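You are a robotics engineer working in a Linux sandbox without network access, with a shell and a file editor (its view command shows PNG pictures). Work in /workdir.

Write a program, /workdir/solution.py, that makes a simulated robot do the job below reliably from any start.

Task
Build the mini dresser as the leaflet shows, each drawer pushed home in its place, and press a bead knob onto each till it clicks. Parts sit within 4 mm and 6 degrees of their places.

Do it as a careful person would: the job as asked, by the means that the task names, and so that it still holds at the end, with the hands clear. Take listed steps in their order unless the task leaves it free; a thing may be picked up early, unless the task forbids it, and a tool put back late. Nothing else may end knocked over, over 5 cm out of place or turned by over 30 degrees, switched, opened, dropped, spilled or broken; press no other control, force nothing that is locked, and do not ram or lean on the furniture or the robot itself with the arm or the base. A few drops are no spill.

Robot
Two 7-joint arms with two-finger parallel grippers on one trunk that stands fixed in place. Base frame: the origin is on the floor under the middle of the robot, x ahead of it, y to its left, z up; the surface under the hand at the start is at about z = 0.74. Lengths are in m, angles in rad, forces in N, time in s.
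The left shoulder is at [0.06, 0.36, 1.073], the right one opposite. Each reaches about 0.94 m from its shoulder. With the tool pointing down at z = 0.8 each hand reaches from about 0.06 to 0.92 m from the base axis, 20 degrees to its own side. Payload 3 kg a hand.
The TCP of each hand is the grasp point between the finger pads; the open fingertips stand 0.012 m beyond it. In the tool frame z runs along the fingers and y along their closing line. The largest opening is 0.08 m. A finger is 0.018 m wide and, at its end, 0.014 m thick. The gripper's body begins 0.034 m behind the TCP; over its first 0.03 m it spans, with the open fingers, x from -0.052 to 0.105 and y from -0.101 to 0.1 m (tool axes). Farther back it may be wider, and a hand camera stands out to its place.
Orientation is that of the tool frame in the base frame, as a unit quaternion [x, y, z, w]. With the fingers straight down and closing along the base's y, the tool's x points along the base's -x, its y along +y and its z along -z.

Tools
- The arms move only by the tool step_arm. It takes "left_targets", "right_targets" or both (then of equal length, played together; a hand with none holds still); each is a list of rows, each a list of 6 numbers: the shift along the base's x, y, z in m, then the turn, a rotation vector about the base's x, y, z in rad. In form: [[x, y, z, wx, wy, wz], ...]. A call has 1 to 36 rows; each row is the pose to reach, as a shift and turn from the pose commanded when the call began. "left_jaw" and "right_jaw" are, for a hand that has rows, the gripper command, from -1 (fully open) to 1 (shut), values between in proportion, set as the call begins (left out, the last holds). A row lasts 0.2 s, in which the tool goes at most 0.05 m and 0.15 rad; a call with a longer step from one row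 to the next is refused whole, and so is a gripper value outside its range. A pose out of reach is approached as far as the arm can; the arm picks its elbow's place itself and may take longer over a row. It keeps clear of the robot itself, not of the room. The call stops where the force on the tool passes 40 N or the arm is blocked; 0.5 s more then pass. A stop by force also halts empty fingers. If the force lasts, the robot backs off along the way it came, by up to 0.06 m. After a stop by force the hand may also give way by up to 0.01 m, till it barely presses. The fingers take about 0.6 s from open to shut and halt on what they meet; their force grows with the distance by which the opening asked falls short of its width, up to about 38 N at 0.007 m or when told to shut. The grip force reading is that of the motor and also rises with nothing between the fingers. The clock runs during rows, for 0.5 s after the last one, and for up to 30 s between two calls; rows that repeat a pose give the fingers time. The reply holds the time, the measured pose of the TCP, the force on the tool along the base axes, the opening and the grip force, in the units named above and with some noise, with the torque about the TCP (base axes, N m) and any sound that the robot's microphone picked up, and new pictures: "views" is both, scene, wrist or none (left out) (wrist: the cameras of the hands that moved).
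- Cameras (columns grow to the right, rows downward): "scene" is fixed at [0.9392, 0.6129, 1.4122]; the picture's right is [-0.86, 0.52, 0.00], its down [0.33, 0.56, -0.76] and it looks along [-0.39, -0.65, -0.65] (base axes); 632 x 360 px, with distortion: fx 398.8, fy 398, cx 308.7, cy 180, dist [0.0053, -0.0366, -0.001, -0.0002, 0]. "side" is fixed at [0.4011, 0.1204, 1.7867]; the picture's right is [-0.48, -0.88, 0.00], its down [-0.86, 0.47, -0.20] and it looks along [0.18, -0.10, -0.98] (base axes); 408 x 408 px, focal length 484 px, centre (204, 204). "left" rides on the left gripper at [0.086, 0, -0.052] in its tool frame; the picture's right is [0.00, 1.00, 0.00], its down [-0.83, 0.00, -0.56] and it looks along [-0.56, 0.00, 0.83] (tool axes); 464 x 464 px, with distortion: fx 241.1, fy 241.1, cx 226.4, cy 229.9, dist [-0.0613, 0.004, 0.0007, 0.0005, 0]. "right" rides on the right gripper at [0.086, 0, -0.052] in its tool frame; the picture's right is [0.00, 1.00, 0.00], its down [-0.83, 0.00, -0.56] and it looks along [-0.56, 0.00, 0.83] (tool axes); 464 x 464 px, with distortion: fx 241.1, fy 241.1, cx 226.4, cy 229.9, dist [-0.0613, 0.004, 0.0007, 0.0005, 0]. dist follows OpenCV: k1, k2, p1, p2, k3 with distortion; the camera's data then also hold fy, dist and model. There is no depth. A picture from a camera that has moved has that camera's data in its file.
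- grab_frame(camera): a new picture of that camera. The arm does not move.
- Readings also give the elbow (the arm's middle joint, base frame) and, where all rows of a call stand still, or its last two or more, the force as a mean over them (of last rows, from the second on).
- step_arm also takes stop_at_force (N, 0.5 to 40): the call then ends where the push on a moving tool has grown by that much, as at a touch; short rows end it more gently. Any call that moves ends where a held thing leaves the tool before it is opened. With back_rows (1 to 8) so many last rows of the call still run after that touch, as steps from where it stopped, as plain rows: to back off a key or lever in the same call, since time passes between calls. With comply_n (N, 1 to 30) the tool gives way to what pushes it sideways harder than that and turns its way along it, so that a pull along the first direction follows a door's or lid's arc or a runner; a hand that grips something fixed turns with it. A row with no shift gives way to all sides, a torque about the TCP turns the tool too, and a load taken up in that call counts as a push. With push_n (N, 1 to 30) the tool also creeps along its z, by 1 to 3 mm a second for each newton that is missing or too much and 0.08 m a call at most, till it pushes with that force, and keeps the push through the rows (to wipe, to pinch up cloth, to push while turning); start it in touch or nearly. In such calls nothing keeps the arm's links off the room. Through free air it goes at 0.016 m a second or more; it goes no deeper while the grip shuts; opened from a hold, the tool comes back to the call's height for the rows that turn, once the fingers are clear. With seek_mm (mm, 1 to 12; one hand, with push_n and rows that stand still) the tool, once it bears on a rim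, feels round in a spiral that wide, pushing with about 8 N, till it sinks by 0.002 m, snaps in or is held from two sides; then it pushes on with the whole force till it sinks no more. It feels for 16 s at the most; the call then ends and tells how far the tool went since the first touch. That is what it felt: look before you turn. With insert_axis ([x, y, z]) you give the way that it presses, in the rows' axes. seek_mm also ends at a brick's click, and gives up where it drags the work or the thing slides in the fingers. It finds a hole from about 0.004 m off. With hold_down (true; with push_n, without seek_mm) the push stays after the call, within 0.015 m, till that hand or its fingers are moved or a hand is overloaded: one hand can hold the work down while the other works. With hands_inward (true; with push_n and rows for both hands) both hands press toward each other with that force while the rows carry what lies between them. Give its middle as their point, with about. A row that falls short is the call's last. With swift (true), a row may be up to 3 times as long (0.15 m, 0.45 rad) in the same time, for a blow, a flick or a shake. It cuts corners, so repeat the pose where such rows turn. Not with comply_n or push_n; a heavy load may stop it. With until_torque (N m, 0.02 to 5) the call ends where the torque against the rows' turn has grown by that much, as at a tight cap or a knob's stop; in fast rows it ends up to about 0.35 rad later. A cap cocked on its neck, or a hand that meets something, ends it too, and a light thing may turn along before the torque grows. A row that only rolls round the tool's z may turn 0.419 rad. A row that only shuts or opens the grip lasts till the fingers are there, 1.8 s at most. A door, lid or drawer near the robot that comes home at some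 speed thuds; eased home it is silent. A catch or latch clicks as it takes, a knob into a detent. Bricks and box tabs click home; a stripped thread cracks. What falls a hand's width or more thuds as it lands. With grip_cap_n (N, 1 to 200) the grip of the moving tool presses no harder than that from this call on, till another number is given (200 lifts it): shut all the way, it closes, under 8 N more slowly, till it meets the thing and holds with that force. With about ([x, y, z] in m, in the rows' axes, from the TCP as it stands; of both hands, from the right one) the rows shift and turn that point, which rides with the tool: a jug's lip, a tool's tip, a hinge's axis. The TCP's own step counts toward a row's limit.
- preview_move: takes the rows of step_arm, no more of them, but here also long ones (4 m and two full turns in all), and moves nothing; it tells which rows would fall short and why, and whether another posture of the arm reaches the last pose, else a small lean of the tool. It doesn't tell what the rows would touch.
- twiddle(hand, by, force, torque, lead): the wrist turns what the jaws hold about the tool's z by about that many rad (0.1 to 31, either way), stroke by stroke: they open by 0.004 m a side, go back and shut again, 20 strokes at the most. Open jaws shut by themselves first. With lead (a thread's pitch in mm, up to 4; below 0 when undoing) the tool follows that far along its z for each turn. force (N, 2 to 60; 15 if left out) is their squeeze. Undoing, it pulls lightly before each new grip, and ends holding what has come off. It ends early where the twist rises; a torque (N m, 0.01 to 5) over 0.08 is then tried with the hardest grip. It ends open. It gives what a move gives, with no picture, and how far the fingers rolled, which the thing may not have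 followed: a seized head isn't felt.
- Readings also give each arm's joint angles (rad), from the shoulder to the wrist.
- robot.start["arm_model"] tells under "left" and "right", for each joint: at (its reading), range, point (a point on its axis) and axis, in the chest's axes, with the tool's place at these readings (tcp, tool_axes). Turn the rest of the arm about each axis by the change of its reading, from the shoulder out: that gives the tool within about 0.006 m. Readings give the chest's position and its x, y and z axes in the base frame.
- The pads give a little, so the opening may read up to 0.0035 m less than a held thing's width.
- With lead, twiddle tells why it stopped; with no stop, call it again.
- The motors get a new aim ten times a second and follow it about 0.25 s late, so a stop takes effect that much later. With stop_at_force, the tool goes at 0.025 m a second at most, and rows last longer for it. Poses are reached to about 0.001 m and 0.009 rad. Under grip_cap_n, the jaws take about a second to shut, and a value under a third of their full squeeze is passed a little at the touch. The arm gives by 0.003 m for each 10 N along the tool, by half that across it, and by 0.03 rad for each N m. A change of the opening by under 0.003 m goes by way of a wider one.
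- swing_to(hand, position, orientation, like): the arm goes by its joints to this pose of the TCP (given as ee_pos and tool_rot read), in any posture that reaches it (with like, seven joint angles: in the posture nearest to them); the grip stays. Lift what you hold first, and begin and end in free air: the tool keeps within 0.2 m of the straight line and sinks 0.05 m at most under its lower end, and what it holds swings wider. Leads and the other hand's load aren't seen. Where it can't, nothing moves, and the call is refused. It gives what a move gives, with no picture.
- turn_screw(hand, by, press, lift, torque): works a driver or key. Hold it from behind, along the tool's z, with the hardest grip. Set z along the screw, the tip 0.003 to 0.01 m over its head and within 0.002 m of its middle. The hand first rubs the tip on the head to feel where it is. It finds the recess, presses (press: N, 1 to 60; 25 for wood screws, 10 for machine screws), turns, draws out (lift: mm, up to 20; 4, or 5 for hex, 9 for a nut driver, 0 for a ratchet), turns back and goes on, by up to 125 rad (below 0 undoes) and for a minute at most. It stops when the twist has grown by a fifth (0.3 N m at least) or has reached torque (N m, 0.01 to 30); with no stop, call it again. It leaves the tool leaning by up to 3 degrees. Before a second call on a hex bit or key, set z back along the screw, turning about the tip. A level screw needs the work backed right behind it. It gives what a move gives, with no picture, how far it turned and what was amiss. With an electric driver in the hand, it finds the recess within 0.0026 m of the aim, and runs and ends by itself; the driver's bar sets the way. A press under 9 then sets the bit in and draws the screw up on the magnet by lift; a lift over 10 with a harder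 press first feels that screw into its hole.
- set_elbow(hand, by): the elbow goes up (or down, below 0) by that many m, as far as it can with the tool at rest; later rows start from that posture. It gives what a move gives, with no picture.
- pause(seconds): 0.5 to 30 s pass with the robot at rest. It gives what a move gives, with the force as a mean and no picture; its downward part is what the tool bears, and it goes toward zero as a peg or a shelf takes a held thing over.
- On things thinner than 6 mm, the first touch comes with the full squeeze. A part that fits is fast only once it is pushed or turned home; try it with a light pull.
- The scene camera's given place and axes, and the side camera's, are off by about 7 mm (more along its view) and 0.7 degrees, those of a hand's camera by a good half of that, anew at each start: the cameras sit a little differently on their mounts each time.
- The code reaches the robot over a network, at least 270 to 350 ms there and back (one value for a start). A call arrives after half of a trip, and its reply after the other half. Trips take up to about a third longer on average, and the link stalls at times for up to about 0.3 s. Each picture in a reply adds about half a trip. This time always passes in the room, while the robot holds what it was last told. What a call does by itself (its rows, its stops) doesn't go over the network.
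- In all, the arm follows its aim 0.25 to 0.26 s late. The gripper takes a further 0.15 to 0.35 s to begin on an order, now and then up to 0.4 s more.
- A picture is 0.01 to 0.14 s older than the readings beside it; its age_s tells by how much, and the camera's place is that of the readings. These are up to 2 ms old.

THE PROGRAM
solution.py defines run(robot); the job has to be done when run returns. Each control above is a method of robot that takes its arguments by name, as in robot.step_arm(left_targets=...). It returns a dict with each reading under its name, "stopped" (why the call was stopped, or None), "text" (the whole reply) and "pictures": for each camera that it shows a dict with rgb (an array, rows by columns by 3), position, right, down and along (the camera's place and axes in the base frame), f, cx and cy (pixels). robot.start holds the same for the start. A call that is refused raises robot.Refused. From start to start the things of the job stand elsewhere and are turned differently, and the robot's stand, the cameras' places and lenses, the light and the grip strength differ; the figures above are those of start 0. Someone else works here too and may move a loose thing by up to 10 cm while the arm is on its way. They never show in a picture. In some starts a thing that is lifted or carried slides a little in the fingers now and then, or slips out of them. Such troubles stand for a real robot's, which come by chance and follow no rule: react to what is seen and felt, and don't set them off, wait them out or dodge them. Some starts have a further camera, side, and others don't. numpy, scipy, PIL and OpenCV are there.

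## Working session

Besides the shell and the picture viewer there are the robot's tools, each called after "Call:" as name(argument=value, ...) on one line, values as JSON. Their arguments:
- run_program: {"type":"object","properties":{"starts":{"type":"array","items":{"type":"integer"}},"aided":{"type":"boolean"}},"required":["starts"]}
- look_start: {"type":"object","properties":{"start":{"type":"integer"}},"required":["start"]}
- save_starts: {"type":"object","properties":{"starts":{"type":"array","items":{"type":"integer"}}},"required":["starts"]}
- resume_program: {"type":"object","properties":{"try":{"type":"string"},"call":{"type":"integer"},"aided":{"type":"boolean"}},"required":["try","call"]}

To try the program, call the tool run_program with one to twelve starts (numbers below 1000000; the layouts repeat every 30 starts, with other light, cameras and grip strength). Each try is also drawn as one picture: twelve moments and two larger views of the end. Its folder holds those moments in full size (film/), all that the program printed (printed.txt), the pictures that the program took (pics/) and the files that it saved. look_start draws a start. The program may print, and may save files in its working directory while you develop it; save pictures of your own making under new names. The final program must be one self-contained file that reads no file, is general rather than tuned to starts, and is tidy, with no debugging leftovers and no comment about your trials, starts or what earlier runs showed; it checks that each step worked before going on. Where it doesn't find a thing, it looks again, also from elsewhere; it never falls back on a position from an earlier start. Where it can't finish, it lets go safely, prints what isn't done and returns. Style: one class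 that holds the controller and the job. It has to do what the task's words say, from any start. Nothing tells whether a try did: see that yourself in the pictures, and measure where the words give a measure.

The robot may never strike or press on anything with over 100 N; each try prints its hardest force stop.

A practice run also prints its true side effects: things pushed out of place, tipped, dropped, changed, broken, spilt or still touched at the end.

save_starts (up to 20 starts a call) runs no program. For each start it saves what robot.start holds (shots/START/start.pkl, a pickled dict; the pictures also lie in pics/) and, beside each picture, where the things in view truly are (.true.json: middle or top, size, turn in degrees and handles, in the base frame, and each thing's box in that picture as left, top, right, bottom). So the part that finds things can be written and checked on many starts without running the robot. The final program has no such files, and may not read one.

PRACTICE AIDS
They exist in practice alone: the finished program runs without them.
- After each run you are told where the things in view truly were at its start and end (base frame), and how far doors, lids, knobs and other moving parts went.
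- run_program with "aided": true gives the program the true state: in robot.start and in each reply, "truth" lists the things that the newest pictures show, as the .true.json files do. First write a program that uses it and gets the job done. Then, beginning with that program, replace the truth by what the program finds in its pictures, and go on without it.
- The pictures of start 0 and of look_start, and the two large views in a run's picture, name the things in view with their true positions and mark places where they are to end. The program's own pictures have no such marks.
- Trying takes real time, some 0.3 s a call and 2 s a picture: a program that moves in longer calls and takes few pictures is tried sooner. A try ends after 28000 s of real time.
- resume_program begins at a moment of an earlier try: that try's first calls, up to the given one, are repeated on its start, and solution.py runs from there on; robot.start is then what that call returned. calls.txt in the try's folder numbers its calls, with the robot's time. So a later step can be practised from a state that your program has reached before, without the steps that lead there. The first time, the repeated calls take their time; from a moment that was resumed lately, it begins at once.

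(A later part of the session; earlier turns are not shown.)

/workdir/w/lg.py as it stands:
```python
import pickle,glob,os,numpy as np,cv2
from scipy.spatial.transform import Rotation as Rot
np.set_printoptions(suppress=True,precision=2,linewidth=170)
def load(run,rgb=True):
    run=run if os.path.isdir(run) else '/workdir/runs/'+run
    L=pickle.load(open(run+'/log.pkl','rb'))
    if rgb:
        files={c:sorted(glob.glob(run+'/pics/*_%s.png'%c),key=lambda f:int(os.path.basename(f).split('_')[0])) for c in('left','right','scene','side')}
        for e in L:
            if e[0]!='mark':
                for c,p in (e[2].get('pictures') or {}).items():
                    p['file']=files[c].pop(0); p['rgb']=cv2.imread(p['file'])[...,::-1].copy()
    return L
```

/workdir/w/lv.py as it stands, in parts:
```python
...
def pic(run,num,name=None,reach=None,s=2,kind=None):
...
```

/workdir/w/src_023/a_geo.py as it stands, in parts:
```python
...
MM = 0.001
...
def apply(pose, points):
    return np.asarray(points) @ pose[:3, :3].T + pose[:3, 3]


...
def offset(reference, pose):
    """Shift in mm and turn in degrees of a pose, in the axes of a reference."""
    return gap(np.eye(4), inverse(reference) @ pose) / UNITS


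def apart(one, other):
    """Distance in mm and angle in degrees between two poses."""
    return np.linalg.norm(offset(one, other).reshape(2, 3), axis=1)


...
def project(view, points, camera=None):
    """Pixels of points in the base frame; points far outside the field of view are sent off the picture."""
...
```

```bash
cd /workdir/w; python lv.py 023_start210 "left shelf" -a -f | grep -v "preview" | cut -c1-170 | awk '/step left shelf 11/{p=1} p' | head -70
```

```text
#420 step left shelf 11
  #422 719s l r3 [-23.4 333.7 63.4 0.3 13.8 -0.1] F [0.7 -0.2 -0.1] w66.3  
   fit left shelf 0.32 v[71] at [20.6 333.7 -5.5 -0.0 -0.3 2.0] 
   fit left shelf 0.32 v[71] at [20.6 333.7 -5.5 -0.0 -0.3 2.0] 
  #425 722s l r1 [-16.3 332.7 42.5 1.8 14.2 0.6] F [0.0 0.7 -0.2] w66.3  
  #426 725s l r9 [-17.7 332.5 4.0 1.9 14.4 0.6] F [0.3 -0.2 -0.3] w66.3  
  #427 727s l r5 [-16.0 332.7 -2.7 2.1 14.1 0.4] F [-0.3 0.4 -0.5] w66.3  
  #428 728s l r2 [-17.5 332.4 -1.0 2.1 14.1 0.4] F [-0.6 -0.6 -0.7] w66.3  
  #429 730s l r2 [-17.5 332.4 -1.3 2.1 14.1 0.4] F [-0.1 0.6 0.1] w53.4  
  #430 732s l r2 [-18.0 332.3 13.3 2.1 14.1 0.4] F [0.0 -0.1 -0.4] w53.4  
  #431 735s l r13 [-143.3 161.2 55.2 0.5 14.2 0.2] F [-0.2 -0.5 0.3] w53.4  
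   inject left shelf [-105.2 161.2 50.9 0.1 -0.3 0.5]
  #432 737s l r4 [-142.1 39.5 55.2 0.0 14.1 0.1] F [0.1 0.0 -0.4] w59.4  
  #433 739s l r2 [-142.1 39.7 55.3 0.0 14.1 0.0] F [0.4 -1.0 -0.4] w0.0  
  #434 740s l r1 [-142.1 39.7 55.3 0.0 14.1 0.0] F [0.4 -0.8 0.6] w0.0  
   setback left shelf the left shelf slipped out of the fingers
#435 step left shelf 12
  #436 744s l r6 [-134.8 39.4 221.3 -0.1 -9.9 -0.1] F [0.2 -0.4 -0.1] w80.2  
   spot left shelf 0.94 v[72] seat [-104.9 87.9 -62.6 -0.3 -2.4 177.8] 
  #439 748s l r6 [-143.9 119.8 64.4 -2.2 14.0 0.9] F [-0.6 -0.3 -0.6] w65.9  
   fit left shelf 0.93 v[73] seat [-106.1 87.8 -61.5 -0.1 -1.1 177.9] 
  #442 750s l r1 [-146.3 119.5 43.6 -2.0 14.1 0.3] F [-1.0 0.0 -0.2] w65.9  
  #443 753s l r9 [-146.9 119.3 2.7 -2.2 14.1 0.2] F [-0.6 0.3 0.2] w65.9  
  #444 755s l r4 [-145.9 118.6 -1.3 -2.2 14.1 0.2] F [0.9 -0.4 -0.1] w65.9  
  #445 756s l r2 [-147.3 119.3 -2.7 -2.2 14.1 0.2] F [0.2 -0.7 -0.5] w65.9  
  #446 758s l r2 [-147.3 119.3 -2.8 -2.2 14.1 0.2] F [0.3 -0.5 0.0] w53.1  
  #447 760s l r2 [-147.1 119.6 11.7 -2.2 14.1 0.2] F [-0.8 -0.4 -0.6] w53.1  
  #448 762s l r9 [-24.0 332.9 29.5 0.6 14.1 0.1] F [-0.7 -0.3 -0.6] w53.1  
  #449 764s l r6 [-24.3 333.6 11.8 0.6 14.1 0.1] F [0.3 1.1 0.7] w53.1  
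  #450 767s l r6 [-23.5 334.1 4.1 0.5 13.8 0.3] F [-0.4 0.5 0.0] w53.2  
  #451 768s l r2 [-23.5 334.2 4.1 0.6 13.7 0.4] F [-1.0 -0.2 -0.6] w66.0  
  #452 770s l r4 [-23.8 335.2 55.7 0.6 13.8 0.4] F [0.0 -0.4 0.6] w66.0  
   setback left shelf the left shelf had to be laid down for a better grip
#452 step left shelf 13
  #454 772s l r1 [-24.2 335.1 64.0 0.6 14.1 0.2] F [-0.4 0.4 0.0] w66.0  
   fit left shelf 0.30 v[74] at [21.2 334.8 -5.1 -0.0 -0.3 2.5] 
   fit left shelf 0.30 v[74] at [21.2 334.8 -5.1 -0.0 -0.3 2.5] 
  #456 775s l r5 [-16.6 334.5 164.7 0.0 -10.3 -0.2] F [0.4 1.3 -0.8] w80.2  
   spot left shelf 0.94 v[75] at [14.1 334.7 -6.2 -0.4 -7.9 1.0] 
  #459 779s l r7 [-24.6 332.5 43.4 1.1 21.8 -0.2] F [-0.2 0.0 0.1] w80.2  
  #460 782s l r9 [-22.1 333.8 2.6 1.1 21.7 -0.2] F [0.1 -0.1 -0.5] w80.2  
  #461 784s l r4 [-24.2 333.7 -1.6 1.2 22.0 0.2] F [1.4 -0.6 0.3] w80.2  
  #462 785s l r1 [-23.4 333.7 -1.3 0.7 22.0 -0.4] F [0.7 0.1 -0.5] w80.2  
  #463 787s l r2 [-23.7 334.7 -1.9 0.8 22.1 -0.3] F [-0.8 0.1 -0.3] w53.2  
  #464 788s l r2 [-25.1 334.3 12.6 0.8 22.0 -0.3] F [0.2 -0.1 -0.2] w53.2  
  #465 793s l r17 [-137.6 30.5 60.1 -0.0 14.1 -0.1] F [0.7 1.0 0.1] w53.2  
   fit plinth 0.06 v[76] seat [0.0 0.0 0.0 0.0 0.0 0.0] 
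   fit left shelf 0.85 v[76, 77] seat [-99.1 -1.0 2.9 0.2 -2.0 0.1] 
   slid left shelf [-0.1 -0.2 -1.7 0.3 -1.8 -0.1]
   fit middle panel 0.23 v[76, 77] seat [-1.7 -0.1 0.2 -0.6 -0.1 0.3] 
   fit left panel 0.30 v[76, 77] seat [-2.2 -1.1 0.1 0.4 -0.1 0.6] 
   sway left shelf [0.3 -1.0]
  #468 796s l r2 [-127.8 28.8 61.4 0.2 12.0 -0.3] F [1.0 -0.2 0.6] w53.2  
  #469 801s l r17 [-64.7 29.4 61.8 0.2 12.0 -0.3] F [0.8 0.4 0.2] w53.2  
   enter left shelf [-23.4 -0.8 3.2 -0.1 0.1 -0.2] [0.8 0.4 0.2]
  #470 802s l r2 [-63.8 28.8 59.5 0.2 12.1 -0.3] F [0.0 0.2 0.5] w53.2  
  #471 804s l r2 [-63.8 28.9 59.6 0.2 12.1 -0.3] F [-0.7 -0.7 1.0] w68.0  
  #472 805s l r3 [-93.5 29.4 60.2 0.2 12.2 -0.3] F [-0.4 -0.9 -0.3] w68.0  
  #473 807s l r2 [-100.1 29.3 54.9 0.5 22.1 0.5] F [0.1 -0.6 0.3] w10.2  
  #474 810s l r8 [-63.9 29.0 53.9 0.3 22.0 0.5] F [-0.3 -0.4 -0.2] w10.2  
   creep [3.4 1.0 -0.3] [-0.3 -0.4 -0.2]
  #475 811s l r2 [-63.3 29.8 52.9 0.3 22.1 0.5] F [-0.5 -0.5 -0.3] w10.2  
   creep [2.8 0.2 0.7] [-0.5 -0.5 -0.3]
  #476 812s l r2 [-61.8 30.1 52.7 0.5 22.0 0.5] F [-0.3 0.5 -0.7] w10.2  
   creep [1.3 -0.1 0.9] [-0.3 0.5 -0.7]
  #477 814s l r2 [-61.9 29.9 53.9 0.5 22.0 0.5] F [0.2 0.3 0.1] w10.2  
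   creep [1.4 0.1 -0.3] [0.2 0.3 0.1]
  #478 815s l r2 [-60.7 30.2 53.7 0.5 22.0 0.5] F [0.3 0.5 0.5] w10.2  
   creep [0.2 -0.2 -0.1] [0.3 0.5 0.5]
  #479 816s l r3 [-105.3 30.1 69.8 0.4 22.1 0.2] F [0.5 -0.1 -0.5] w10.2  
```

```bash
cd /workdir/w; python lv.py 023_start216 "shelf" -a | grep  "inject\|spot\|step\|setback\|fit plinth\|enter" | cut -c1-150 | awk '/step right shelf 9/{p=1} p' | head -50
```

```text
#255 step right shelf 9
   inject right shelf [-108.8 251.8 17.7 0.0 -0.0 0.1]
   setback right shelf the right shelf slipped out of the fingers
#270 step right shelf 10
   spot right shelf 0.87 v[50] at [-108.7 203.2 -9.2 2.2 -8.6 2.0] 
   enter right shelf [-22.1 -1.2 3.1 0.0 -0.0 0.1] [0.6 -0.7 -0.1]
#300 step left shelf 0
   inject left shelf [-103.3 165.7 53.9 0.4 -0.4 -0.1]
   setback left shelf the left shelf slipped out of the fingers
#315 step left shelf 1
   spot left shelf 0.94 v[57] seat [-97.1 109.7 -54.4 15.6 2.1 -176.6] 
   setback left shelf the left shelf slipped out of the fingers
#329 step left shelf 2
   spot left shelf 0.93 v[59] at [-63.8 221.0 -1.1 -2.0 -1.3 -178.3] 
   inject left shelf [-60.7 31.6 48.1 -0.1 0.1 -0.0]
   setback left shelf the left shelf slipped out of the fingers
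#350 step left shelf 3
   setback left shelf could not find the left shelf
#362 step left shelf 4
   setback left shelf could not find the left shelf
#374 step left shelf 5
   setback left shelf could not find the left shelf
#386 step left shelf 6
   setback left shelf could not find the left shelf
#398 step left shelf 7
   setback left shelf could not find the left shelf
#410 step left shelf 8
   spot left shelf 0.44 v[95] seat [-37.1 -5.4 -56.0 -2.9 -7.5 -1.7] 
   setback left shelf the left shelf had to be laid down for a better grip
#431 step left shelf 9
   inject left shelf [-103.9 334.0 50.3 -0.1 0.2 -0.3]
   setback left shelf the left shelf slipped out of the fingers
#447 step left shelf 10
   spot left shelf 0.95 v[98] at [-101.3 319.3 -7.7 -0.6 -3.5 179.6] 
   fit plinth 0.04 v[100] seat [0.0 0.0 0.0 0.0 0.0 0.0] 
   enter left shelf [-26.5 1.5 4.5 0.0 -0.2 0.2] [0.4 0.6 -0.3]
   fit plinth 0.20 v[102] seat [0.0 0.0 0.0 0.0 0.0 0.0] 
   enter left shelf [-59.0 2.3 3.4 0.1 -0.1 0.3] [-1.8 1.5 -0.1]
   fit plinth 0.12 v[104] seat [0.0 0.0 0.0 0.0 0.0 0.0] 
   enter left shelf [-63.6 1.2 2.5 0.1 0.1 0.0] [-1.4 0.8 -0.3]
   fit plinth 0.07 v[106] seat [0.0 0.0 0.0 0.0 0.0 0.0] 
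   enter left shelf [-65.3 -0.6 2.5 -0.1 0.0 -0.0] [-1.6 0.4 -1.5]
   fit plinth 0.05 v[108] seat [0.0 0.0 0.0 0.0 0.0 0.0] 
   enter left shelf [-62.8 1.4 1.0 -0.0 -0.0 0.1] [-2.1 0.9 0.4]
   fit plinth 0.13 v[110] seat [0.0 0.0 0.0 0.0 0.0 0.0] 
   enter left shelf [-63.6 0.9 4.9 -0.3 -0.1 0.1] [-1.7 1.0 -0.3]
   fit plinth 0.06 v[112] seat [0.0 0.0 0.0 0.0 0.0 0.0] 
   enter left shelf [-62.4 2.1 1.8 0.2 -0.0 0.1] [-0.9 1.1 -0.8]
   fit plinth 0.16 v[114] seat [0.0 0.0 0.0 0.0 0.0 0.0] 
   enter left shelf [-63.9 0.1 0.7 0.1 0.2 0.2] [-2.2 1.1 -0.1]
```

```bash
cd /workdir/w; cat t17.py; for n in 016 017 018 019 020; do python t17.py $n 2>&1 | grep -i "drop\|left the" | cut -c1-200; done | head -40
```

```text
# drops and slides over all logged runs
import sys,os
from vt import *
np.set_printoptions(suppress=True,precision=1,linewidth=200)
for d in sorted(glob.glob('/workdir/runs/0*')):
    run=os.path.basename(d)
    if not os.path.exists(d+'/log.pkl') or int(run[:3])<int(sys.argv[1]): continue
    try: L=load(run,False)
    except Exception as e: continue
    step='';grip={};out=[];n=-1;picks=0;last={};prev={}
    for e in L:
        if e[0]=='mark':
            a=e[2]
            if a[0]=='step': step=a[1]
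            if a[0]=='slid':
                v=np.linalg.norm(a[2][:3])
                if v>5 and abs(v-last.get(a[1],0))>4: out.append('slide %s %s pick%d'%(a[1],a[2],picks))
                last[a[1]]=v
            continue
        n+=1; r=e[2]
        if e[0]!='step_arm' or 'refused' in r: continue
        h='left' if 'left_targets' in e[1] else 'right'; p=np.array(r[h+'_ee_pos'])*1e3
        if e[1].get(h+'_jaw')==1 and r[h+'_gripper_width']>0.002: grip[h]=(p,r['time_s']); picks+=1
        elif h+'_jaw' in e[1]: grip.pop(h,None)
        elif h in grip and (r[h+'_gripper_width']<0.001 or 'left the tool' in r['text']):
            out.append('DROP %s %s #%d pick%d: before %s after %s dt %.1f..%.1f %s'%(step,h,n,picks,prev[h][0]-grip[h][0],p-grip[h][0],prev[h][1]-grip[h][1],r['time_s']-grip[h][1],'thud' if 'thud' in r['text'] else '')); grip.pop(h)
        prev[h]=(p,r['time_s'])
    print(run,'picks',picks,*['\n     '+o for o in out])
     DROP top left #159 pick7: before [-0.4  0.3 29.6] after [  89.1 -172.2  214.7] dt 1.6..4.6 
     DROP top left #152 pick7: before [0. 0. 0.] after [ 0.3  0.2 29. ] dt 0.0..2.7 
     DROP top left #196 pick7: before [  17.7 -164.5   67.4] after [ 135.3 -187.4  166.2] dt 4.5..12.0 thud
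     DROP left shelf left #154 pick6: before [ 0.5 -0.7 14.6] after [-109.9    1.1   56.5] dt 1.2..3.7 
     DROP right panel left #68 pick2: before [ 1.7 -0.1 44.4] after [ -44.7 -119.4   48. ] dt 2.0..4.6 
     DROP left shelf left #186 pick6: before [-0.6  0.4 15.5] after [ 0.2  1.4 16.1] dt 1.3..2.7 
     DROP right shelf left #137 pick5: before [-0.1  0.1 14.6] after [-6.1 -0.2 57.5] dt 1.2..3.6  
     DROP top left #212 pick8: before [ 0.   0.8 25.6] after [  17.3 -159.1   65.9] dt 1.6..4.3  
     DROP top left #220 pick7: before [27.  45.6 67.9] after [ 34.6  44.6 141.2] dt 4.7..11.2  
     DROP teal drawer right #330 pick12: before [ 0.5  0.1 13.5] after [-168.1  155.    22.5] dt 1.2..6.6 thud
     DROP top left #211 pick7: before [-0.4  0.2 24.8] after [ 0.3  0.  24.7] dt 1.7..2.9  
     DROP teal drawer right #309 pick12: before [ 0.  -0.3 13.5] after [-127.4   -0.4   77.7] dt 1.2..5.1 
     DROP teal drawer right #286 pick11: before [ 0.1  0.  13.8] after [-168.4  154.1   23.7] dt 1.3..7.0 
     DROP right shelf left #128 pick5: before [-0.2 -0.4 14.3] after [-62.8   0.7  56.6] dt 1.2..6.3 
     DROP left shelf left #310 pick13: before [-0.3 -0.5 14.9] after [ 41.3 286.4  21.9] dt 1.3..5.1  
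     DROP left shelf left #341 pick15: before [ 1. -1. 15.] after [105.5 112.4  27.8] dt 1.3..3.5 
     DROP left shelf left #328 pick13: before [-0.3 -0.6 16.3] after [ 65.2 111.4  19.7] dt 1.4..3.6  
     DROP right shelf left #164 pick7: before [ 0.2 -0.2 15.8] after [ -71.3 -201.2   55.4] dt 1.2..9.0 
     DROP top left #196 pick7: before [  17.7 -164.5   67.4] after [ 135.3 -187.4  166.2] dt 4.5..12.0 thud
     DROP left shelf left #154 pick6: before [ 0.5 -0.7 14.6] after [-109.9    1.1   56.5] dt 1.2..3.7 
     DROP right panel left #68 pick2: before [ 1.7 -0.1 44.4] after [ -44.7 -119.4   48. ] dt 2.0..4.6 
     DROP left shelf left #186 pick6: before [-0.6  0.4 15.5] after [ 0.2  1.4 16.1] dt 1.3..2.7 
     DROP right shelf left #137 pick5: before [-0.1  0.1 14.6] after [-6.1 -0.2 57.5] dt 1.2..3.6  
     DROP top left #212 pick8: before [ 0.   0.8 25.6] after [  17.3 -159.1   65.9] dt 1.6..4.3  
     DROP top left #220 pick7: before [27.  45.6 67.9] after [ 34.6  44.6 141.2] dt 4.7..11.2  
     DROP teal drawer right #330 pick12: before [ 0.5  0.1 13.5] after [-168.1  155.    22.5] dt 1.2..6.6 thud
     DROP top left #211 pick7: before [-0.4  0.2 24.8] after [ 0.3  0.  24.7] dt 1.7..2.9  
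     DROP teal drawer right #309 pick12: before [ 0.  -0.3 13.5] after [-127.4   -0.4   77.7] dt 1.2..5.1 
     DROP teal drawer right #286 pick11: before [ 0.1  0.  13.8] after [-168.4  154.1   23.7] dt 1.3..7.0 
     DROP right shelf left #128 pick5: before [-0.2 -0.4 14.3] after [-62.8   0.7  56.6] dt 1.2..6.3 
     DROP left shelf left #310 pick13: before [-0.3 -0.5 14.9] after [ 41.3 286.4  21.9] dt 1.3..5.1  
     DROP left shelf left #341 pick15: before [ 1. -1. 15.] after [105.5 112.4  27.8] dt 1.3..3.5 
     DROP left shelf left #328 pick13: before [-0.3 -0.6 16.3] after [ 65.2 111.4  19.7] dt 1.4..3.6  
     DROP right shelf left #164 pick7: before [ 0.2 -0.2 15.8] after [ -71.3 -201.2   55.4] dt 1.2..9.0 
     DROP right panel left #68 pick2: before [ 1.7 -0.1 44.4] after [ -44.7 -119.4   48. ] dt 2.0..4.6 
     DROP left shelf left #186 pick6: before [-0.6  0.4 15.5] after [ 0.2  1.4 16.1] dt 1.3..2.7 
     DROP right shelf left #137 pick5: before [-0.1  0.1 14.6] after [-6.1 -0.2 57.5] dt 1.2..3.6  
     DROP top left #212 pick8: before [ 0.   0.8 25.6] after [  17.3 -159.1   65.9] dt 1.6..4.3  
     DROP top left #220 pick7: before [27.  45.6 67.9] after [ 34.6  44.6 141.2] dt 4.7..11.2  
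     DROP teal drawer right #330 pick12: before [ 0.5  0.1 13.5] after [-168.1  155.    22.5] dt 1.2..6.6 thud
```

```bash
cd /workdir/w; python - <<'E'
from lv import *
V,it,oth=pic('023_start210',62)
P=[o for o in oth if o.name=='plinth'][0].pose
L=load('023_start210',False)
for e in L:
    if e[0]=='mark' and e[2][0]=='spot' and e[2][5][0]<20: print(e[2][1],offset(P,e[2][3]))
ims=[]
for num in (60,62):
    V,it,oth=pic('023_start210',num)
    xs=np.arange(90,-190,-0.4); ys=np.arange(390,80,-0.4)
    G=np.stack(np.meshgrid(xs,ys,indexing='ij'),-1).reshape(-1,2)
    pts=apply(P,np.c_[G,np.full(len(G),-6.)]*MM); px=project(V,pts).astype(np.float32).reshape(len(xs),len(ys),2)
    im=cv2.remap(V.raw,px,None,cv2.INTER_CUBIC)[...,::-1].copy()
    for x in range(-180,90,20): cv2.putText(im,str(x),(0,int((90-x)/0.4)+4),0,0.35,(0,0,255)); cv2.line(im,(30,int((90-x)/0.4)),(40,int((90-x)/0.4)),(0,0,255))
    for y in range(100,390,20): cv2.putText(im,str(y),(int((390-y)/0.4)-10,10),0,0.35,(0,0,255)); cv2.line(im,(int((390-y)/0.4),14),(int((390-y)/0.4),24),(0,0,255))
    ims.append(im)
cv2.imwrite('a.png',np.hstack(ims))
E
```

```text
back panel [-64.7 189.9 37.9 0.0 0.0 90.2]
left panel [25.3 190.2 38.2 0.0 0.0 0.1]
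right shelf [14.2 333.9 -5.7 -0.0 -0.0 -179.4]
middle panel [25.6 139.4 38.0 0.0 0.0 -0.1]
right panel [25.0 239.7 38.5 0.0 0.0 0.1]
left shelf [-109.9 334.6 -6.0 -0.0 -0.0 -179.9]
top [-174.1 -28.4 -13.4 -0.1 -0.4 -86.0]
```

View /workdir/w/a.png

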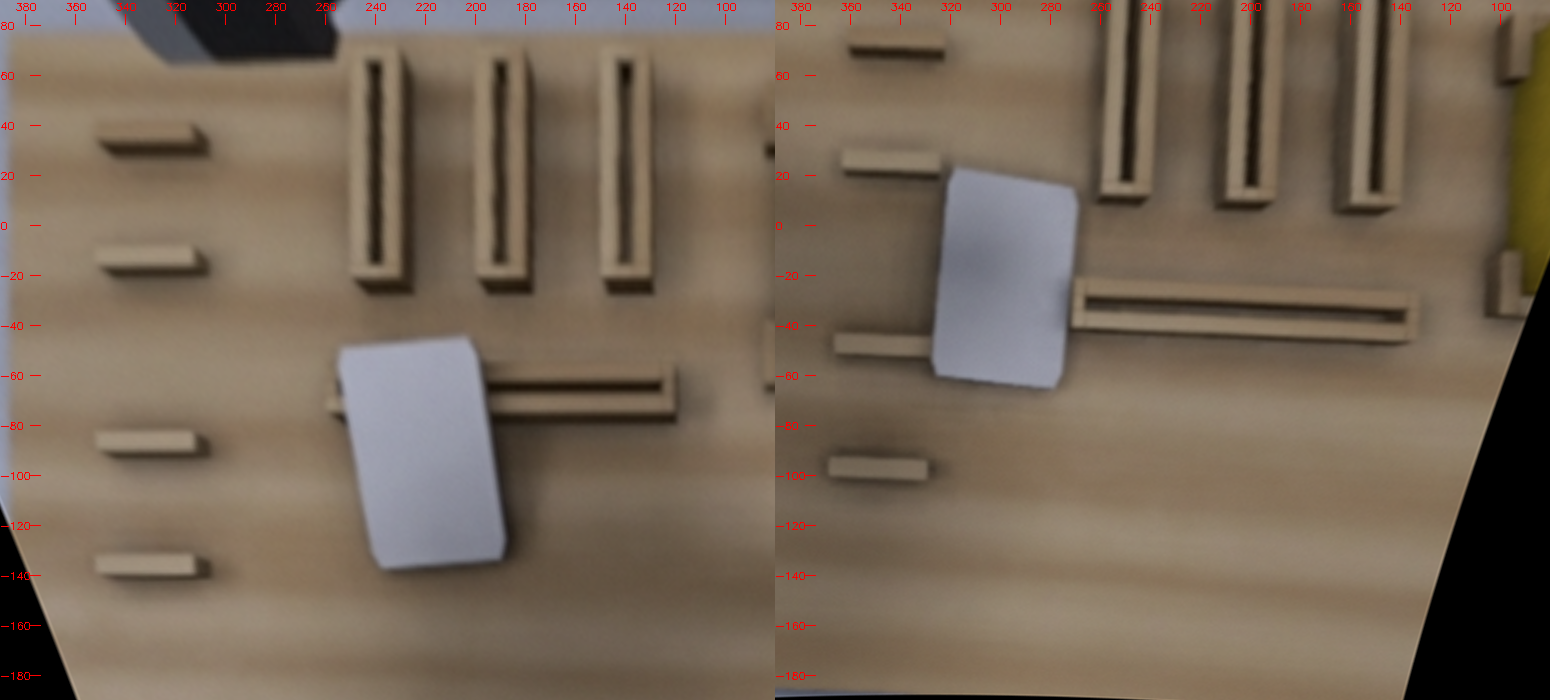

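```bash
cd /workdir/w; cat > t24.py <<'E'
from vt import *
import os,collections,sys
np.set_printoptions(suppress=True,precision=1,linewidth=200)
S=collections.defaultdict(list)
for d in sorted(glob.glob('/workdir/runs/0*')):
    run=os.path.basename(d)
    if not os.path.exists(d+'/log.pkl') or not 17<=int(run[:3])<=20: continue
    L=load(run,False); step='';cnt=0
    for e in L:
        if e[0]!='mark': continue
        a=e[2]
        if a[0]=='step': step=a[1]; cnt=a[2]
        if a[0]=='fit' and a[1]=='plinth': S[step.split()[-1]].append(a[4])
        if a[0]=='spot' and a[2] is not None and cnt==0 and step==a[1] and apart(a[2],a[3])[0]>8: print(run,a[1],offset(a[2],a[3]))
for k,v in S.items(): print(k,len(v),np.percentile(v,[0,2,10,50])*100)
E
python t24.py; cat fast.py | head -80
```

```text
017_start128 pink drawer [ 38.3  90.9  -0.1   0.    0.  -40.7]
018_start170 orange drawer [ 14.7  61.4  -0.    0.    0.  -25.9]
018_start176 pink drawer [ 47.3 -52.8  -0.3   0.    0.   18.1]
020_start212 orange drawer [  6.5 -51.7   0.2   0.    0.   21.3]
020_start213 orange drawer [  3.1 -49.4   0.2   0.    0.   21. ]
020_start214 blue drawer [-74.8  12.8   1.1   0.    0.   -2.8]
panel 375 [53.  57.8 68.3 79.9]
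shelf 133 [44.9 52.  57.4 73. ]
top 75 [ 0.  22.7 63.6 75.6]
drawer 228 [36.5 42.7 48.8 59.5]
knob 222 [ 6.9 46.6 51.9 59.6]
# fast.py [layout numbers] : kinematic mock with arm model and perfect vision
import re,sys,os,numpy as np,time
import arm
src=open('/workdir/solution.py').read(); exec(compile(src,'/workdir/solution.py','exec'))
np.set_printoptions(suppress=True,precision=2,linewidth=200)
LAY=[((685,-5),(-175,-28,-176)),((585,45),(-176,143,-91)),((535,45),(-197,80,87)),((735,45),(-163,25,-27)),((585,95),(-170,-20,-162)),((535,95),(-150,164,87)),((635,95),(-211,167,91)),((535,95),(-163,200,75)),((735,95),(-151,93,-87)),((585,-5),(-151,57,-96)),((585,95),(-160,-3,-20)),((735,95),(-190,134,78)),((635,95),(-172,115,143)),((585,-55),(-163,190,-90)),((585,-5),(-163,190,-90)),((685,45),(-160,-10,119)),((585,95),(-170,151,-129)),((685,45),(-176,146,31)),((635,45),(-163,190,-90)),((535,45),(-163,190,-90)),((635,95),(-176,159,-146)),((735,-55),(-184,206,-103)),((535,45),(-124,-29,-94)),((685,45),(-193,206,-81)),((735,45),(-163,190,-90)),((535,95),(-183,131,-170)),((585,-55),(-172,124,12)),((735,45),(-196,97,-98)),((585,45),(-151,69,-75)),((535,95),(-186,107,-109)),((535,-55),(-190,30,10)),((735,-55),(-140,-20,100))]
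def segd(a,b,c,d):
    t=np.linspace(0,1,8)[:,None]; return np.linalg.norm((a+t*(b-a))[:,None]-(c+t*(d-c))[None],axis=2).min()
class Mock:
    class Refused(Exception): pass
    def __init__(s,O,top):
        s.K=K=make_kit(); s.o=o=at(*O,748); K['plinth'].pose=o@at(z=18); s.rows=s.calls=s.pics=0; s.step='survey'; s.worst={}
        for n,a in{'back panel':at(-65,190,57,90),'right panel':at(25,140,57),'middle panel':at(25,190,57),'left panel':at(25,240,57),'right shelf':at(-110,335,11.5),'left shelf':at(15,335,11.5),
            'pink drawer':at(-117,-245,21),'teal drawer':at(8,-155,21),'orange drawer':at(-117,-155,21),'blue drawer':at(8,-245,21),'top':at(top[0],top[1],6,top[2]+90),
            'pink knob':at(-153.5,-335,8.1),'teal knob':at(-93.5,-335,8.1),'orange knob':at(-33.5,-335,8.1),'blue knob':at(26.5,-335,8.1)}.items(): K[n].pose=o@a
        for n,a in EXTRA.items(): K[n].pose=o@at(*a)
        s.q={h:arm.AM[h]['at'].copy() for h in('left','right')}; s.P={h:frame(*arm.fk(h,s.q[h])[:2]) for h in s.q}; s.w={'left':80,'right':80}; s.held={}
        s.start=s.reply(); s.start['pictures']={h:s.pic(h) for h in s.P}; s.start['arm_model']=arm.D['arm_model']; s.start['chest position']=arm.CH
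    def reply(s,text=''):
        r={'text':text,'stopped':None,'pictures':{}}
        for h,P in s.P.items(): r.update({h+'_ee_pos':list(P[:3,3]),h+'_tool_rot':list(Rotation.from_matrix(P[:3,:3]).as_quat()),h+'_wrist_force':[0,0,0],h+'_gripper_width':s.w[h]*MM,h+'_joint angles':list(s.q[h]),h+'_elbow':list(arm.fk(h,s.q[h])[2][3])})
        return r
    def pic(s,h):
        s.pics+=1; C=s.P[h]@MOUNT
        return dict(rgb=np.zeros((8,8,3),np.uint8),position=C[:3,3],right=C[:3,0],down=C[:3,1],along=C[:3,2],f=241,cx=230,cy=230)
    def pause(s,seconds): return s.reply()
    def grab_frame(s,camera): return {'pictures':{camera:s.pic(camera)}}
    def note(s,k,v,h):
        if k not in s.worst or v<s.worst[k][0]: s.worst[k]=(v,s.step,coordinates(inverse(s.o@at(z=18))@s.P[h],-70 if h=='left' else 70).round().astype(int))
    def check(s,h):
        q=s.q[h]; lo,hi=arm.AM[h]['range'].T; m=np.minimum(q-lo,hi-q); s.note(h[0]+' limit j%d'%(m.argmin()+1),m.min(),h) if m.min()<0.15 else None
        if q[3]<0.85: s.note(h[0]+' stretch',q[3],h)
        F={g:arm.fk(g,s.q[g]) for g in s.q}
        x,_,pts,ax=F[h]; sv=np.linalg.svd(np.r_[np.cross(ax,x-pts).T,ax.T*.3])[1][-1]
        if sv<0.04: s.note(h[0]+' sing '+s.step.split()[-1],sv,h)
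        if abs(q[2])>1.0: s.note(h[0]+' q3',-abs(q[2]),h)
        if h=='right':
            v=F[h][2][3][1]-s.o[1,3]+0.51
            if v<0.06: s.note('wall',v,h)
        S={g:[(F[g][2][3],F[g][2][4]),(F[g][2][4],F[g][2][6]),(F[g][2][6],F[g][0]-0.1*F[g][1][:,2])] for g in F}
        d=min(segd(*a,*b) for a in S['left'] for b in S['right'])
        if d<0.22: s.note('arms',d,h)
        z=F[h][2][4][2]-0.748
        if z<0.17: s.note(h[0]+' wrist z',z,h)
    def follow(s,h,R,real):
        q=s.q[h]; P0=s.P[h]; short=0
        for r in R:
            G=frame(P0[:3,3]+r[:3],twist(r)[:3,:3]@P0[:3,:3]); q1=arm.track(h,q,G[:3,3],G[:3,:3],it=4 if real else 14); P=frame(*arm.fk(h,q1)[:2]); d=apart(P,G)
            if d[0]>1: q1=arm.track(h,q1,G[:3,3],G[:3,:3],it=8); P=frame(*arm.fk(h,q1)[:2]); d=apart(P,G)
            bad=d[0]>2 or d[1]>1; short=max(short,d[0] if bad else 0)
            if real:
                s.q[h]=q1; s.P[h]=G; s.check(h)
                if np.abs(q1-q).max()>0.5: s.note(h[0]+' jump',-np.abs(q1-q).max(),h)
                if bad: s.note(h[0]+' SHORT',-d[0],h)
            q=q1
        return short
    def preview_move(s,**k):
        h='left' if 'left_targets' in k else 'right'
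        return {'text':'fall short' if s.follow(h,np.array(k[h+'_targets']),False) else 'ok'}
    def swing_to(s,hand,position,orientation,like):
        h=hand; G=frame(position,Rotation.from_quat(orientation).as_matrix()); like=np.array(like); q=arm.track(h,like,G[:3,3],G[:3,:3],it=40,null=lambda q:.3*(like-q)); q=arm.track(h,q,G[:3,3],G[:3,:3]); q0=s.q[h]; P0=s.P[h]
        assert apart(frame(*arm.fk(h,q)[:2]),G)[0]<1,'swing'
        for t in np.linspace(0,1,12):
            s.q[h]=q0+t*(q-q0); s.P[h]=frame(*arm.fk(h,s.q[h])[:2]); s.check(h); s.note(h[0]+' swing dev',-np.linalg.norm(s.P[h][:3,3]-(P0[:3,3]*(1-t)+t*G[:3,3])),h)
        s.P[h]=G; s.calls+=1; s.swings=getattr(s,'swings',0)+1
        return s.reply()
    def step_arm(s,**k):
        h='left' if 'left_targets' in k else 'right'; R=np.array(k[h+'_targets']); s.rows+=len(R); s.calls+=1; text=''
        assert len(R)<=36
        T=[np.eye(4)]+[twist(r) for r in R]
        for a,b in zip(T,T[1:]):
            d=apart(a,b)
            if d[0]>50 or d[1]>8.59: raise s.Refused('long row %s'%d)
        if h+'_jaw' in k:
            s.w0=s.w[h]; s.w[h]=40*(1-k[h+'_jaw'])
            if s.w[h]>0:
                if h in s.held:
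                    p=s.held.pop(h)[0]; n=B.kit[s.step]
                    if h=='left' and offset(s.o,p.pose)[0]>-90 and abs(offset(s.o,p.pose)[1])<70: p.pose=s.o@at(z=18)@n.seat
            else:
```

```bash
cd /workdir/w; python - <<'E'
from lv import *
best=None
for run in ('020_start213','020_start218','020_start215','020_start210'):
    L=load(run,False)
    V,it,oth=pic(run,6)
    print(run,V.file)
import glob
ims=[]
for run,n in (('020_start213',9),('020_start218',10),('020_start212',8)):
    V,_,_=pic(run,n); ims.append(cv2.resize(V.raw[::-1,::-1,::-1][:280],None,fx=2,fy=2,interpolation=cv2.INTER_CUBIC))
cv2.imwrite('a.png',np.vstack(ims[:2]))
E
ls /workdir /workdir/shots | head -60
```

```text
020_start213 /workdir/runs/020_start213/pics/015_right.png
020_start218 /workdir/runs/020_start218/pics/015_right.png
020_start215 /workdir/runs/020_start215/pics/015_right.png
020_start210 /workdir/runs/020_start210/pics/015_right.png
/workdir:
pics
runs
shots
solution.py
start0
w

/workdir/shots:
0
1
10
11
12
13
14
15
16
17
18
19
2
20
21
22
23
24
25
26
27
28
29
3
4
5
6
7
8
9
```

View /workdir/w/a.png

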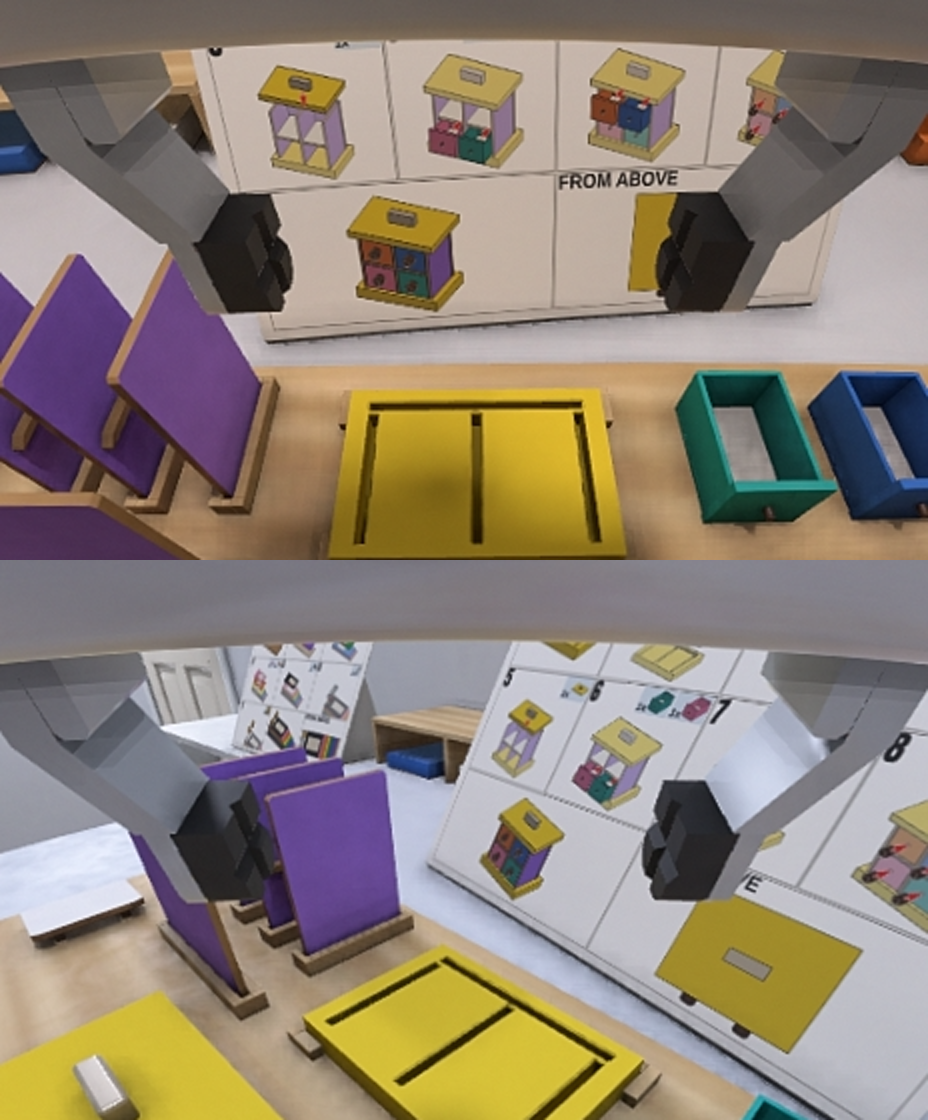

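```bash
cd /workdir/w; python lv.py 020_start211 drawer -a | grep  " r r\|step" | cut -c1-90 | head -48; python - <<'E'
from vt import *
np.set_printoptions(suppress=True,precision=0,linewidth=200)
for run in ['020_start%d'%s for s in range(210,222)]:
    L=load(run,False); P=None; out={}
    for e in L:
        if e[0]=='mark' and e[2][0]=='cal': P=e[2][3]
        if e[0]=='mark' and e[2][0]=='spot' and 'drawer' in e[2][1] and e[2][1] not in out: out[e[2][1]]=offset(P,e[2][3])[[0,1,5]]
    print(run,*['%s %s'%(k[:4],v) for k,v in sorted(out.items())])
E
```

```text
#213 step pink drawer 0
  #215 438s r r4 [-119.5 -242.6 71.6 -0.1 -9.8 0.1] F [-0.1 0.1 -0.8] w76.3  
  #218 441s r r1 [-117.7 -244.5 51.7 -0.2 -10.7 -0.4] F [-0.1 0.3 0.3] w76.3  
  #219 443s r r9 [-118.3 -245.0 12.4 -0.2 -10.7 -0.4] F [0.7 0.4 -0.4] w76.3  
  #220 445s r r5 [-118.9 -244.5 6.9 -0.7 -11.0 0.1] F [-0.2 0.0 -0.2] w76.3  
  #221 446s r r1 [-118.8 -244.5 8.1 -0.1 -10.9 0.0] F [-0.1 0.1 0.4] w76.3  
  #222 448s r r2 [-119.0 -244.8 7.9 -0.2 -11.1 -0.4] F [0.3 0.3 0.5] w51.6  
  #223 450s r r2 [-119.1 -244.8 21.3 -0.2 -11.1 -0.4] F [0.3 0.5 -0.9] w51.6  
  #225 454s r r14 [-161.1 0.3 30.0 0.0 -9.9 -0.1] F [-0.8 -0.2 0.5] w51.6  
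  #226 456s r r6 [-160.8 0.7 13.0 0.0 -10.0 -0.1] F [0.4 -0.9 0.6] w51.6  
  #227 458s r r6 [-160.1 -0.1 8.4 0.0 -10.0 -0.1] F [0.4 0.0 1.0] w51.6 stopped in row 6 (
  #228 460s r r2 [-160.1 -0.1 8.4 0.0 -10.0 -0.1] F [-0.9 1.0 0.6] w75.9  
  #229 462s r r4 [-160.3 -0.7 58.2 -0.1 -10.0 -0.1] F [0.2 0.1 0.1] w75.9  
  #230 465s r r12 [-67.1 -299.7 190.1 -0.1 0.0 0.2] F [0.1 -0.1 -0.1] w75.9  
#267 step teal drawer 0
  #270 532s r r19 [-26.9 -154.5 82.8 90.3 -0.2 -10.2] F [0.3 -0.2 -0.2] w25.6  
  #273 534s r r1 [-27.3 -153.3 65.5 90.4 -0.9 -10.0] F [-0.3 0.8 0.1] w25.6  
  #274 536s r r9 [-28.4 -154.8 24.7 90.4 -0.9 -10.0] F [0.1 0.4 -0.8] w25.6  
  #275 538s r r4 [-27.1 -154.1 20.3 90.4 -0.9 -10.0] F [-0.2 -1.1 0.6] w25.6  
  #276 539s r r1 [-28.5 -154.6 19.3 90.6 -1.3 -9.9] F [-0.1 -1.2 -0.3] w25.6  
  #277 541s r r2 [-28.7 -154.3 19.8 90.5 -1.1 -9.9] F [-0.1 -0.7 0.2] w5.8  
  #278 542s r r2 [-29.1 -154.7 34.0 90.6 -1.3 -9.9] F [0.3 -1.0 -0.8] w5.8  
  #280 547s r r17 [-196.0 0.6 40.0 89.9 -0.1 -9.8] F [-0.5 -0.1 0.4] w5.8  
  #281 549s r r6 [-195.1 0.4 25.1 89.9 -0.3 -9.8] F [0.6 -0.1 0.2] w5.8  
  #282 552s r r6 [-195.3 0.5 19.4 89.9 -0.1 -10.0] F [0.0 -0.1 -0.2] w5.8 stopped in row 6
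  #283 553s r r2 [-195.7 0.1 19.4 89.9 -0.2 -9.9] F [0.5 0.2 0.8] w25.6  
  #284 555s r r4 [-195.1 0.7 69.9 89.9 -0.1 -9.8] F [-0.2 1.0 0.9] w25.6  
  #285 560s r r19 [-65.6 -299.8 189.4 0.3 -0.1 0.1] F [0.1 0.4 0.0] w25.6  
#323 step orange drawer 0
  #326 626s r r7 [-119.2 -153.6 71.9 0.1 -10.2 -0.3] F [-0.2 -0.2 0.8] w75.7  
  #329 629s r r1 [-119.2 -155.7 52.0 -0.3 -11.2 0.2] F [-1.6 0.5 0.3] w75.7  
  #330 631s r r9 [-117.5 -154.3 12.6 -0.3 -11.2 0.1] F [-0.3 0.6 0.3] w75.7  
  #331 633s r r5 [-118.4 -155.3 6.6 -0.3 -11.2 0.1] F [1.2 -0.6 0.8] w75.7  
  #332 634s r r1 [-118.5 -155.4 6.7 -0.2 -10.8 0.4] F [-0.6 0.1 -0.2] w75.7  
  #333 636s r r2 [-118.5 -155.3 6.7 0.1 -10.8 0.2] F [0.8 0.2 -0.2] w51.4  
  #334 638s r r2 [-117.9 -155.1 20.6 0.1 -10.8 0.2] F [0.2 0.0 -0.2] w51.4  
  #336 641s r r9 [-161.9 0.8 27.8 0.0 -10.0 0.1] F [0.5 -0.1 -0.4] w51.4  
  #337 643s r r6 [-160.5 0.1 12.0 0.0 -10.0 0.1] F [1.3 0.0 -1.0] w51.4  
  #338 645s r r6 [-160.5 -0.0 7.0 0.0 -10.1 0.1] F [1.3 -0.5 -0.3] w51.4 stopped in row 6 
  #339 646s r r2 [-160.5 -0.0 7.0 0.0 -10.1 0.1] F [-0.7 -0.6 0.2] w75.5  
  #340 648s r r4 [-162.2 0.8 57.1 0.0 -10.1 0.1] F [0.1 -0.2 -0.6] w75.5  
  #341 652s r r12 [-65.2 -300.3 189.3 0.0 -0.2 0.1] F [0.6 0.6 -0.7] w75.5  
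#378 step blue drawer 0
  #381 715s r r5 [7.1 -245.1 71.9 -0.2 -9.9 -0.2] F [-0.2 -0.8 0.0] w75.5  
  #384 718s r r1 [6.1 -245.3 52.8 -0.1 -11.0 0.1] F [0.3 0.2 -0.1] w75.5  
  #385 720s r r9 [7.1 -245.5 11.4 -0.2 -11.0 0.2] F [0.0 -0.2 -0.1] w75.5  
  #386 722s r r5 [6.6 -244.6 6.9 -0.2 -11.0 0.2] F [0.8 0.9 0.8] w75.5  
  #387 723s r r1 [7.2 -245.4 6.7 -0.2 -11.0 0.2] F [0.5 0.1 0.5] w75.5  
020_start210 blue [   9. -245.    0.] oran [-116. -155.    0.] pink [-116. -245.    0.] teal [   9. -154.    0.]
020_start211 blue [   9. -245.   -0.] oran [-116. -155.    0.] pink [-116. -245.    0.] teal [   9. -155.    1.]
020_start212 blue [   8. -245.   -0.] oran [-117. -155.    0.] pink [-117. -245.   -0.] teal [   8. -155.    0.]
020_start213 blue [  10. -244.    0.] oran [-116. -154.    0.] pink [-116. -245.    0.] teal [   9. -154.    0.]
020_start214 blue [   8. -245.   -0.] oran [-117. -155.    0.] pink [-117. -245.   -0.] teal [   8. -155.    0.]
020_start215 blue [   9. -245.   -0.] oran [-117. -154.   -0.] pink [-117. -245.   -0.] teal [   9. -154.    0.]
020_start216 blue [   9. -245.    0.] oran [-116. -155.    0.] pink [-116. -245.    0.] teal [   9. -155.    0.]
020_start217 blue [   8. -245.   -0.] oran [-117. -155.    0.] pink [-117. -245.    0.] teal [   8. -155.    0.]
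020_start218 blue [   8. -245.   -0.] oran [-117. -154.   -0.] pink [-117. -244.   -0.] teal [   8. -154.    0.]
020_start219
020_start220 blue [   9. -245.   -0.] oran [-116. -155.   -0.] pink [-116. -245.   -0.] teal [   9. -155.   -0.]
020_start221 blue [   9. -245.   -0.] oran [-117. -155.    0.] pink [-117. -245.   -0.] teal [   9. -155.    0.]
```

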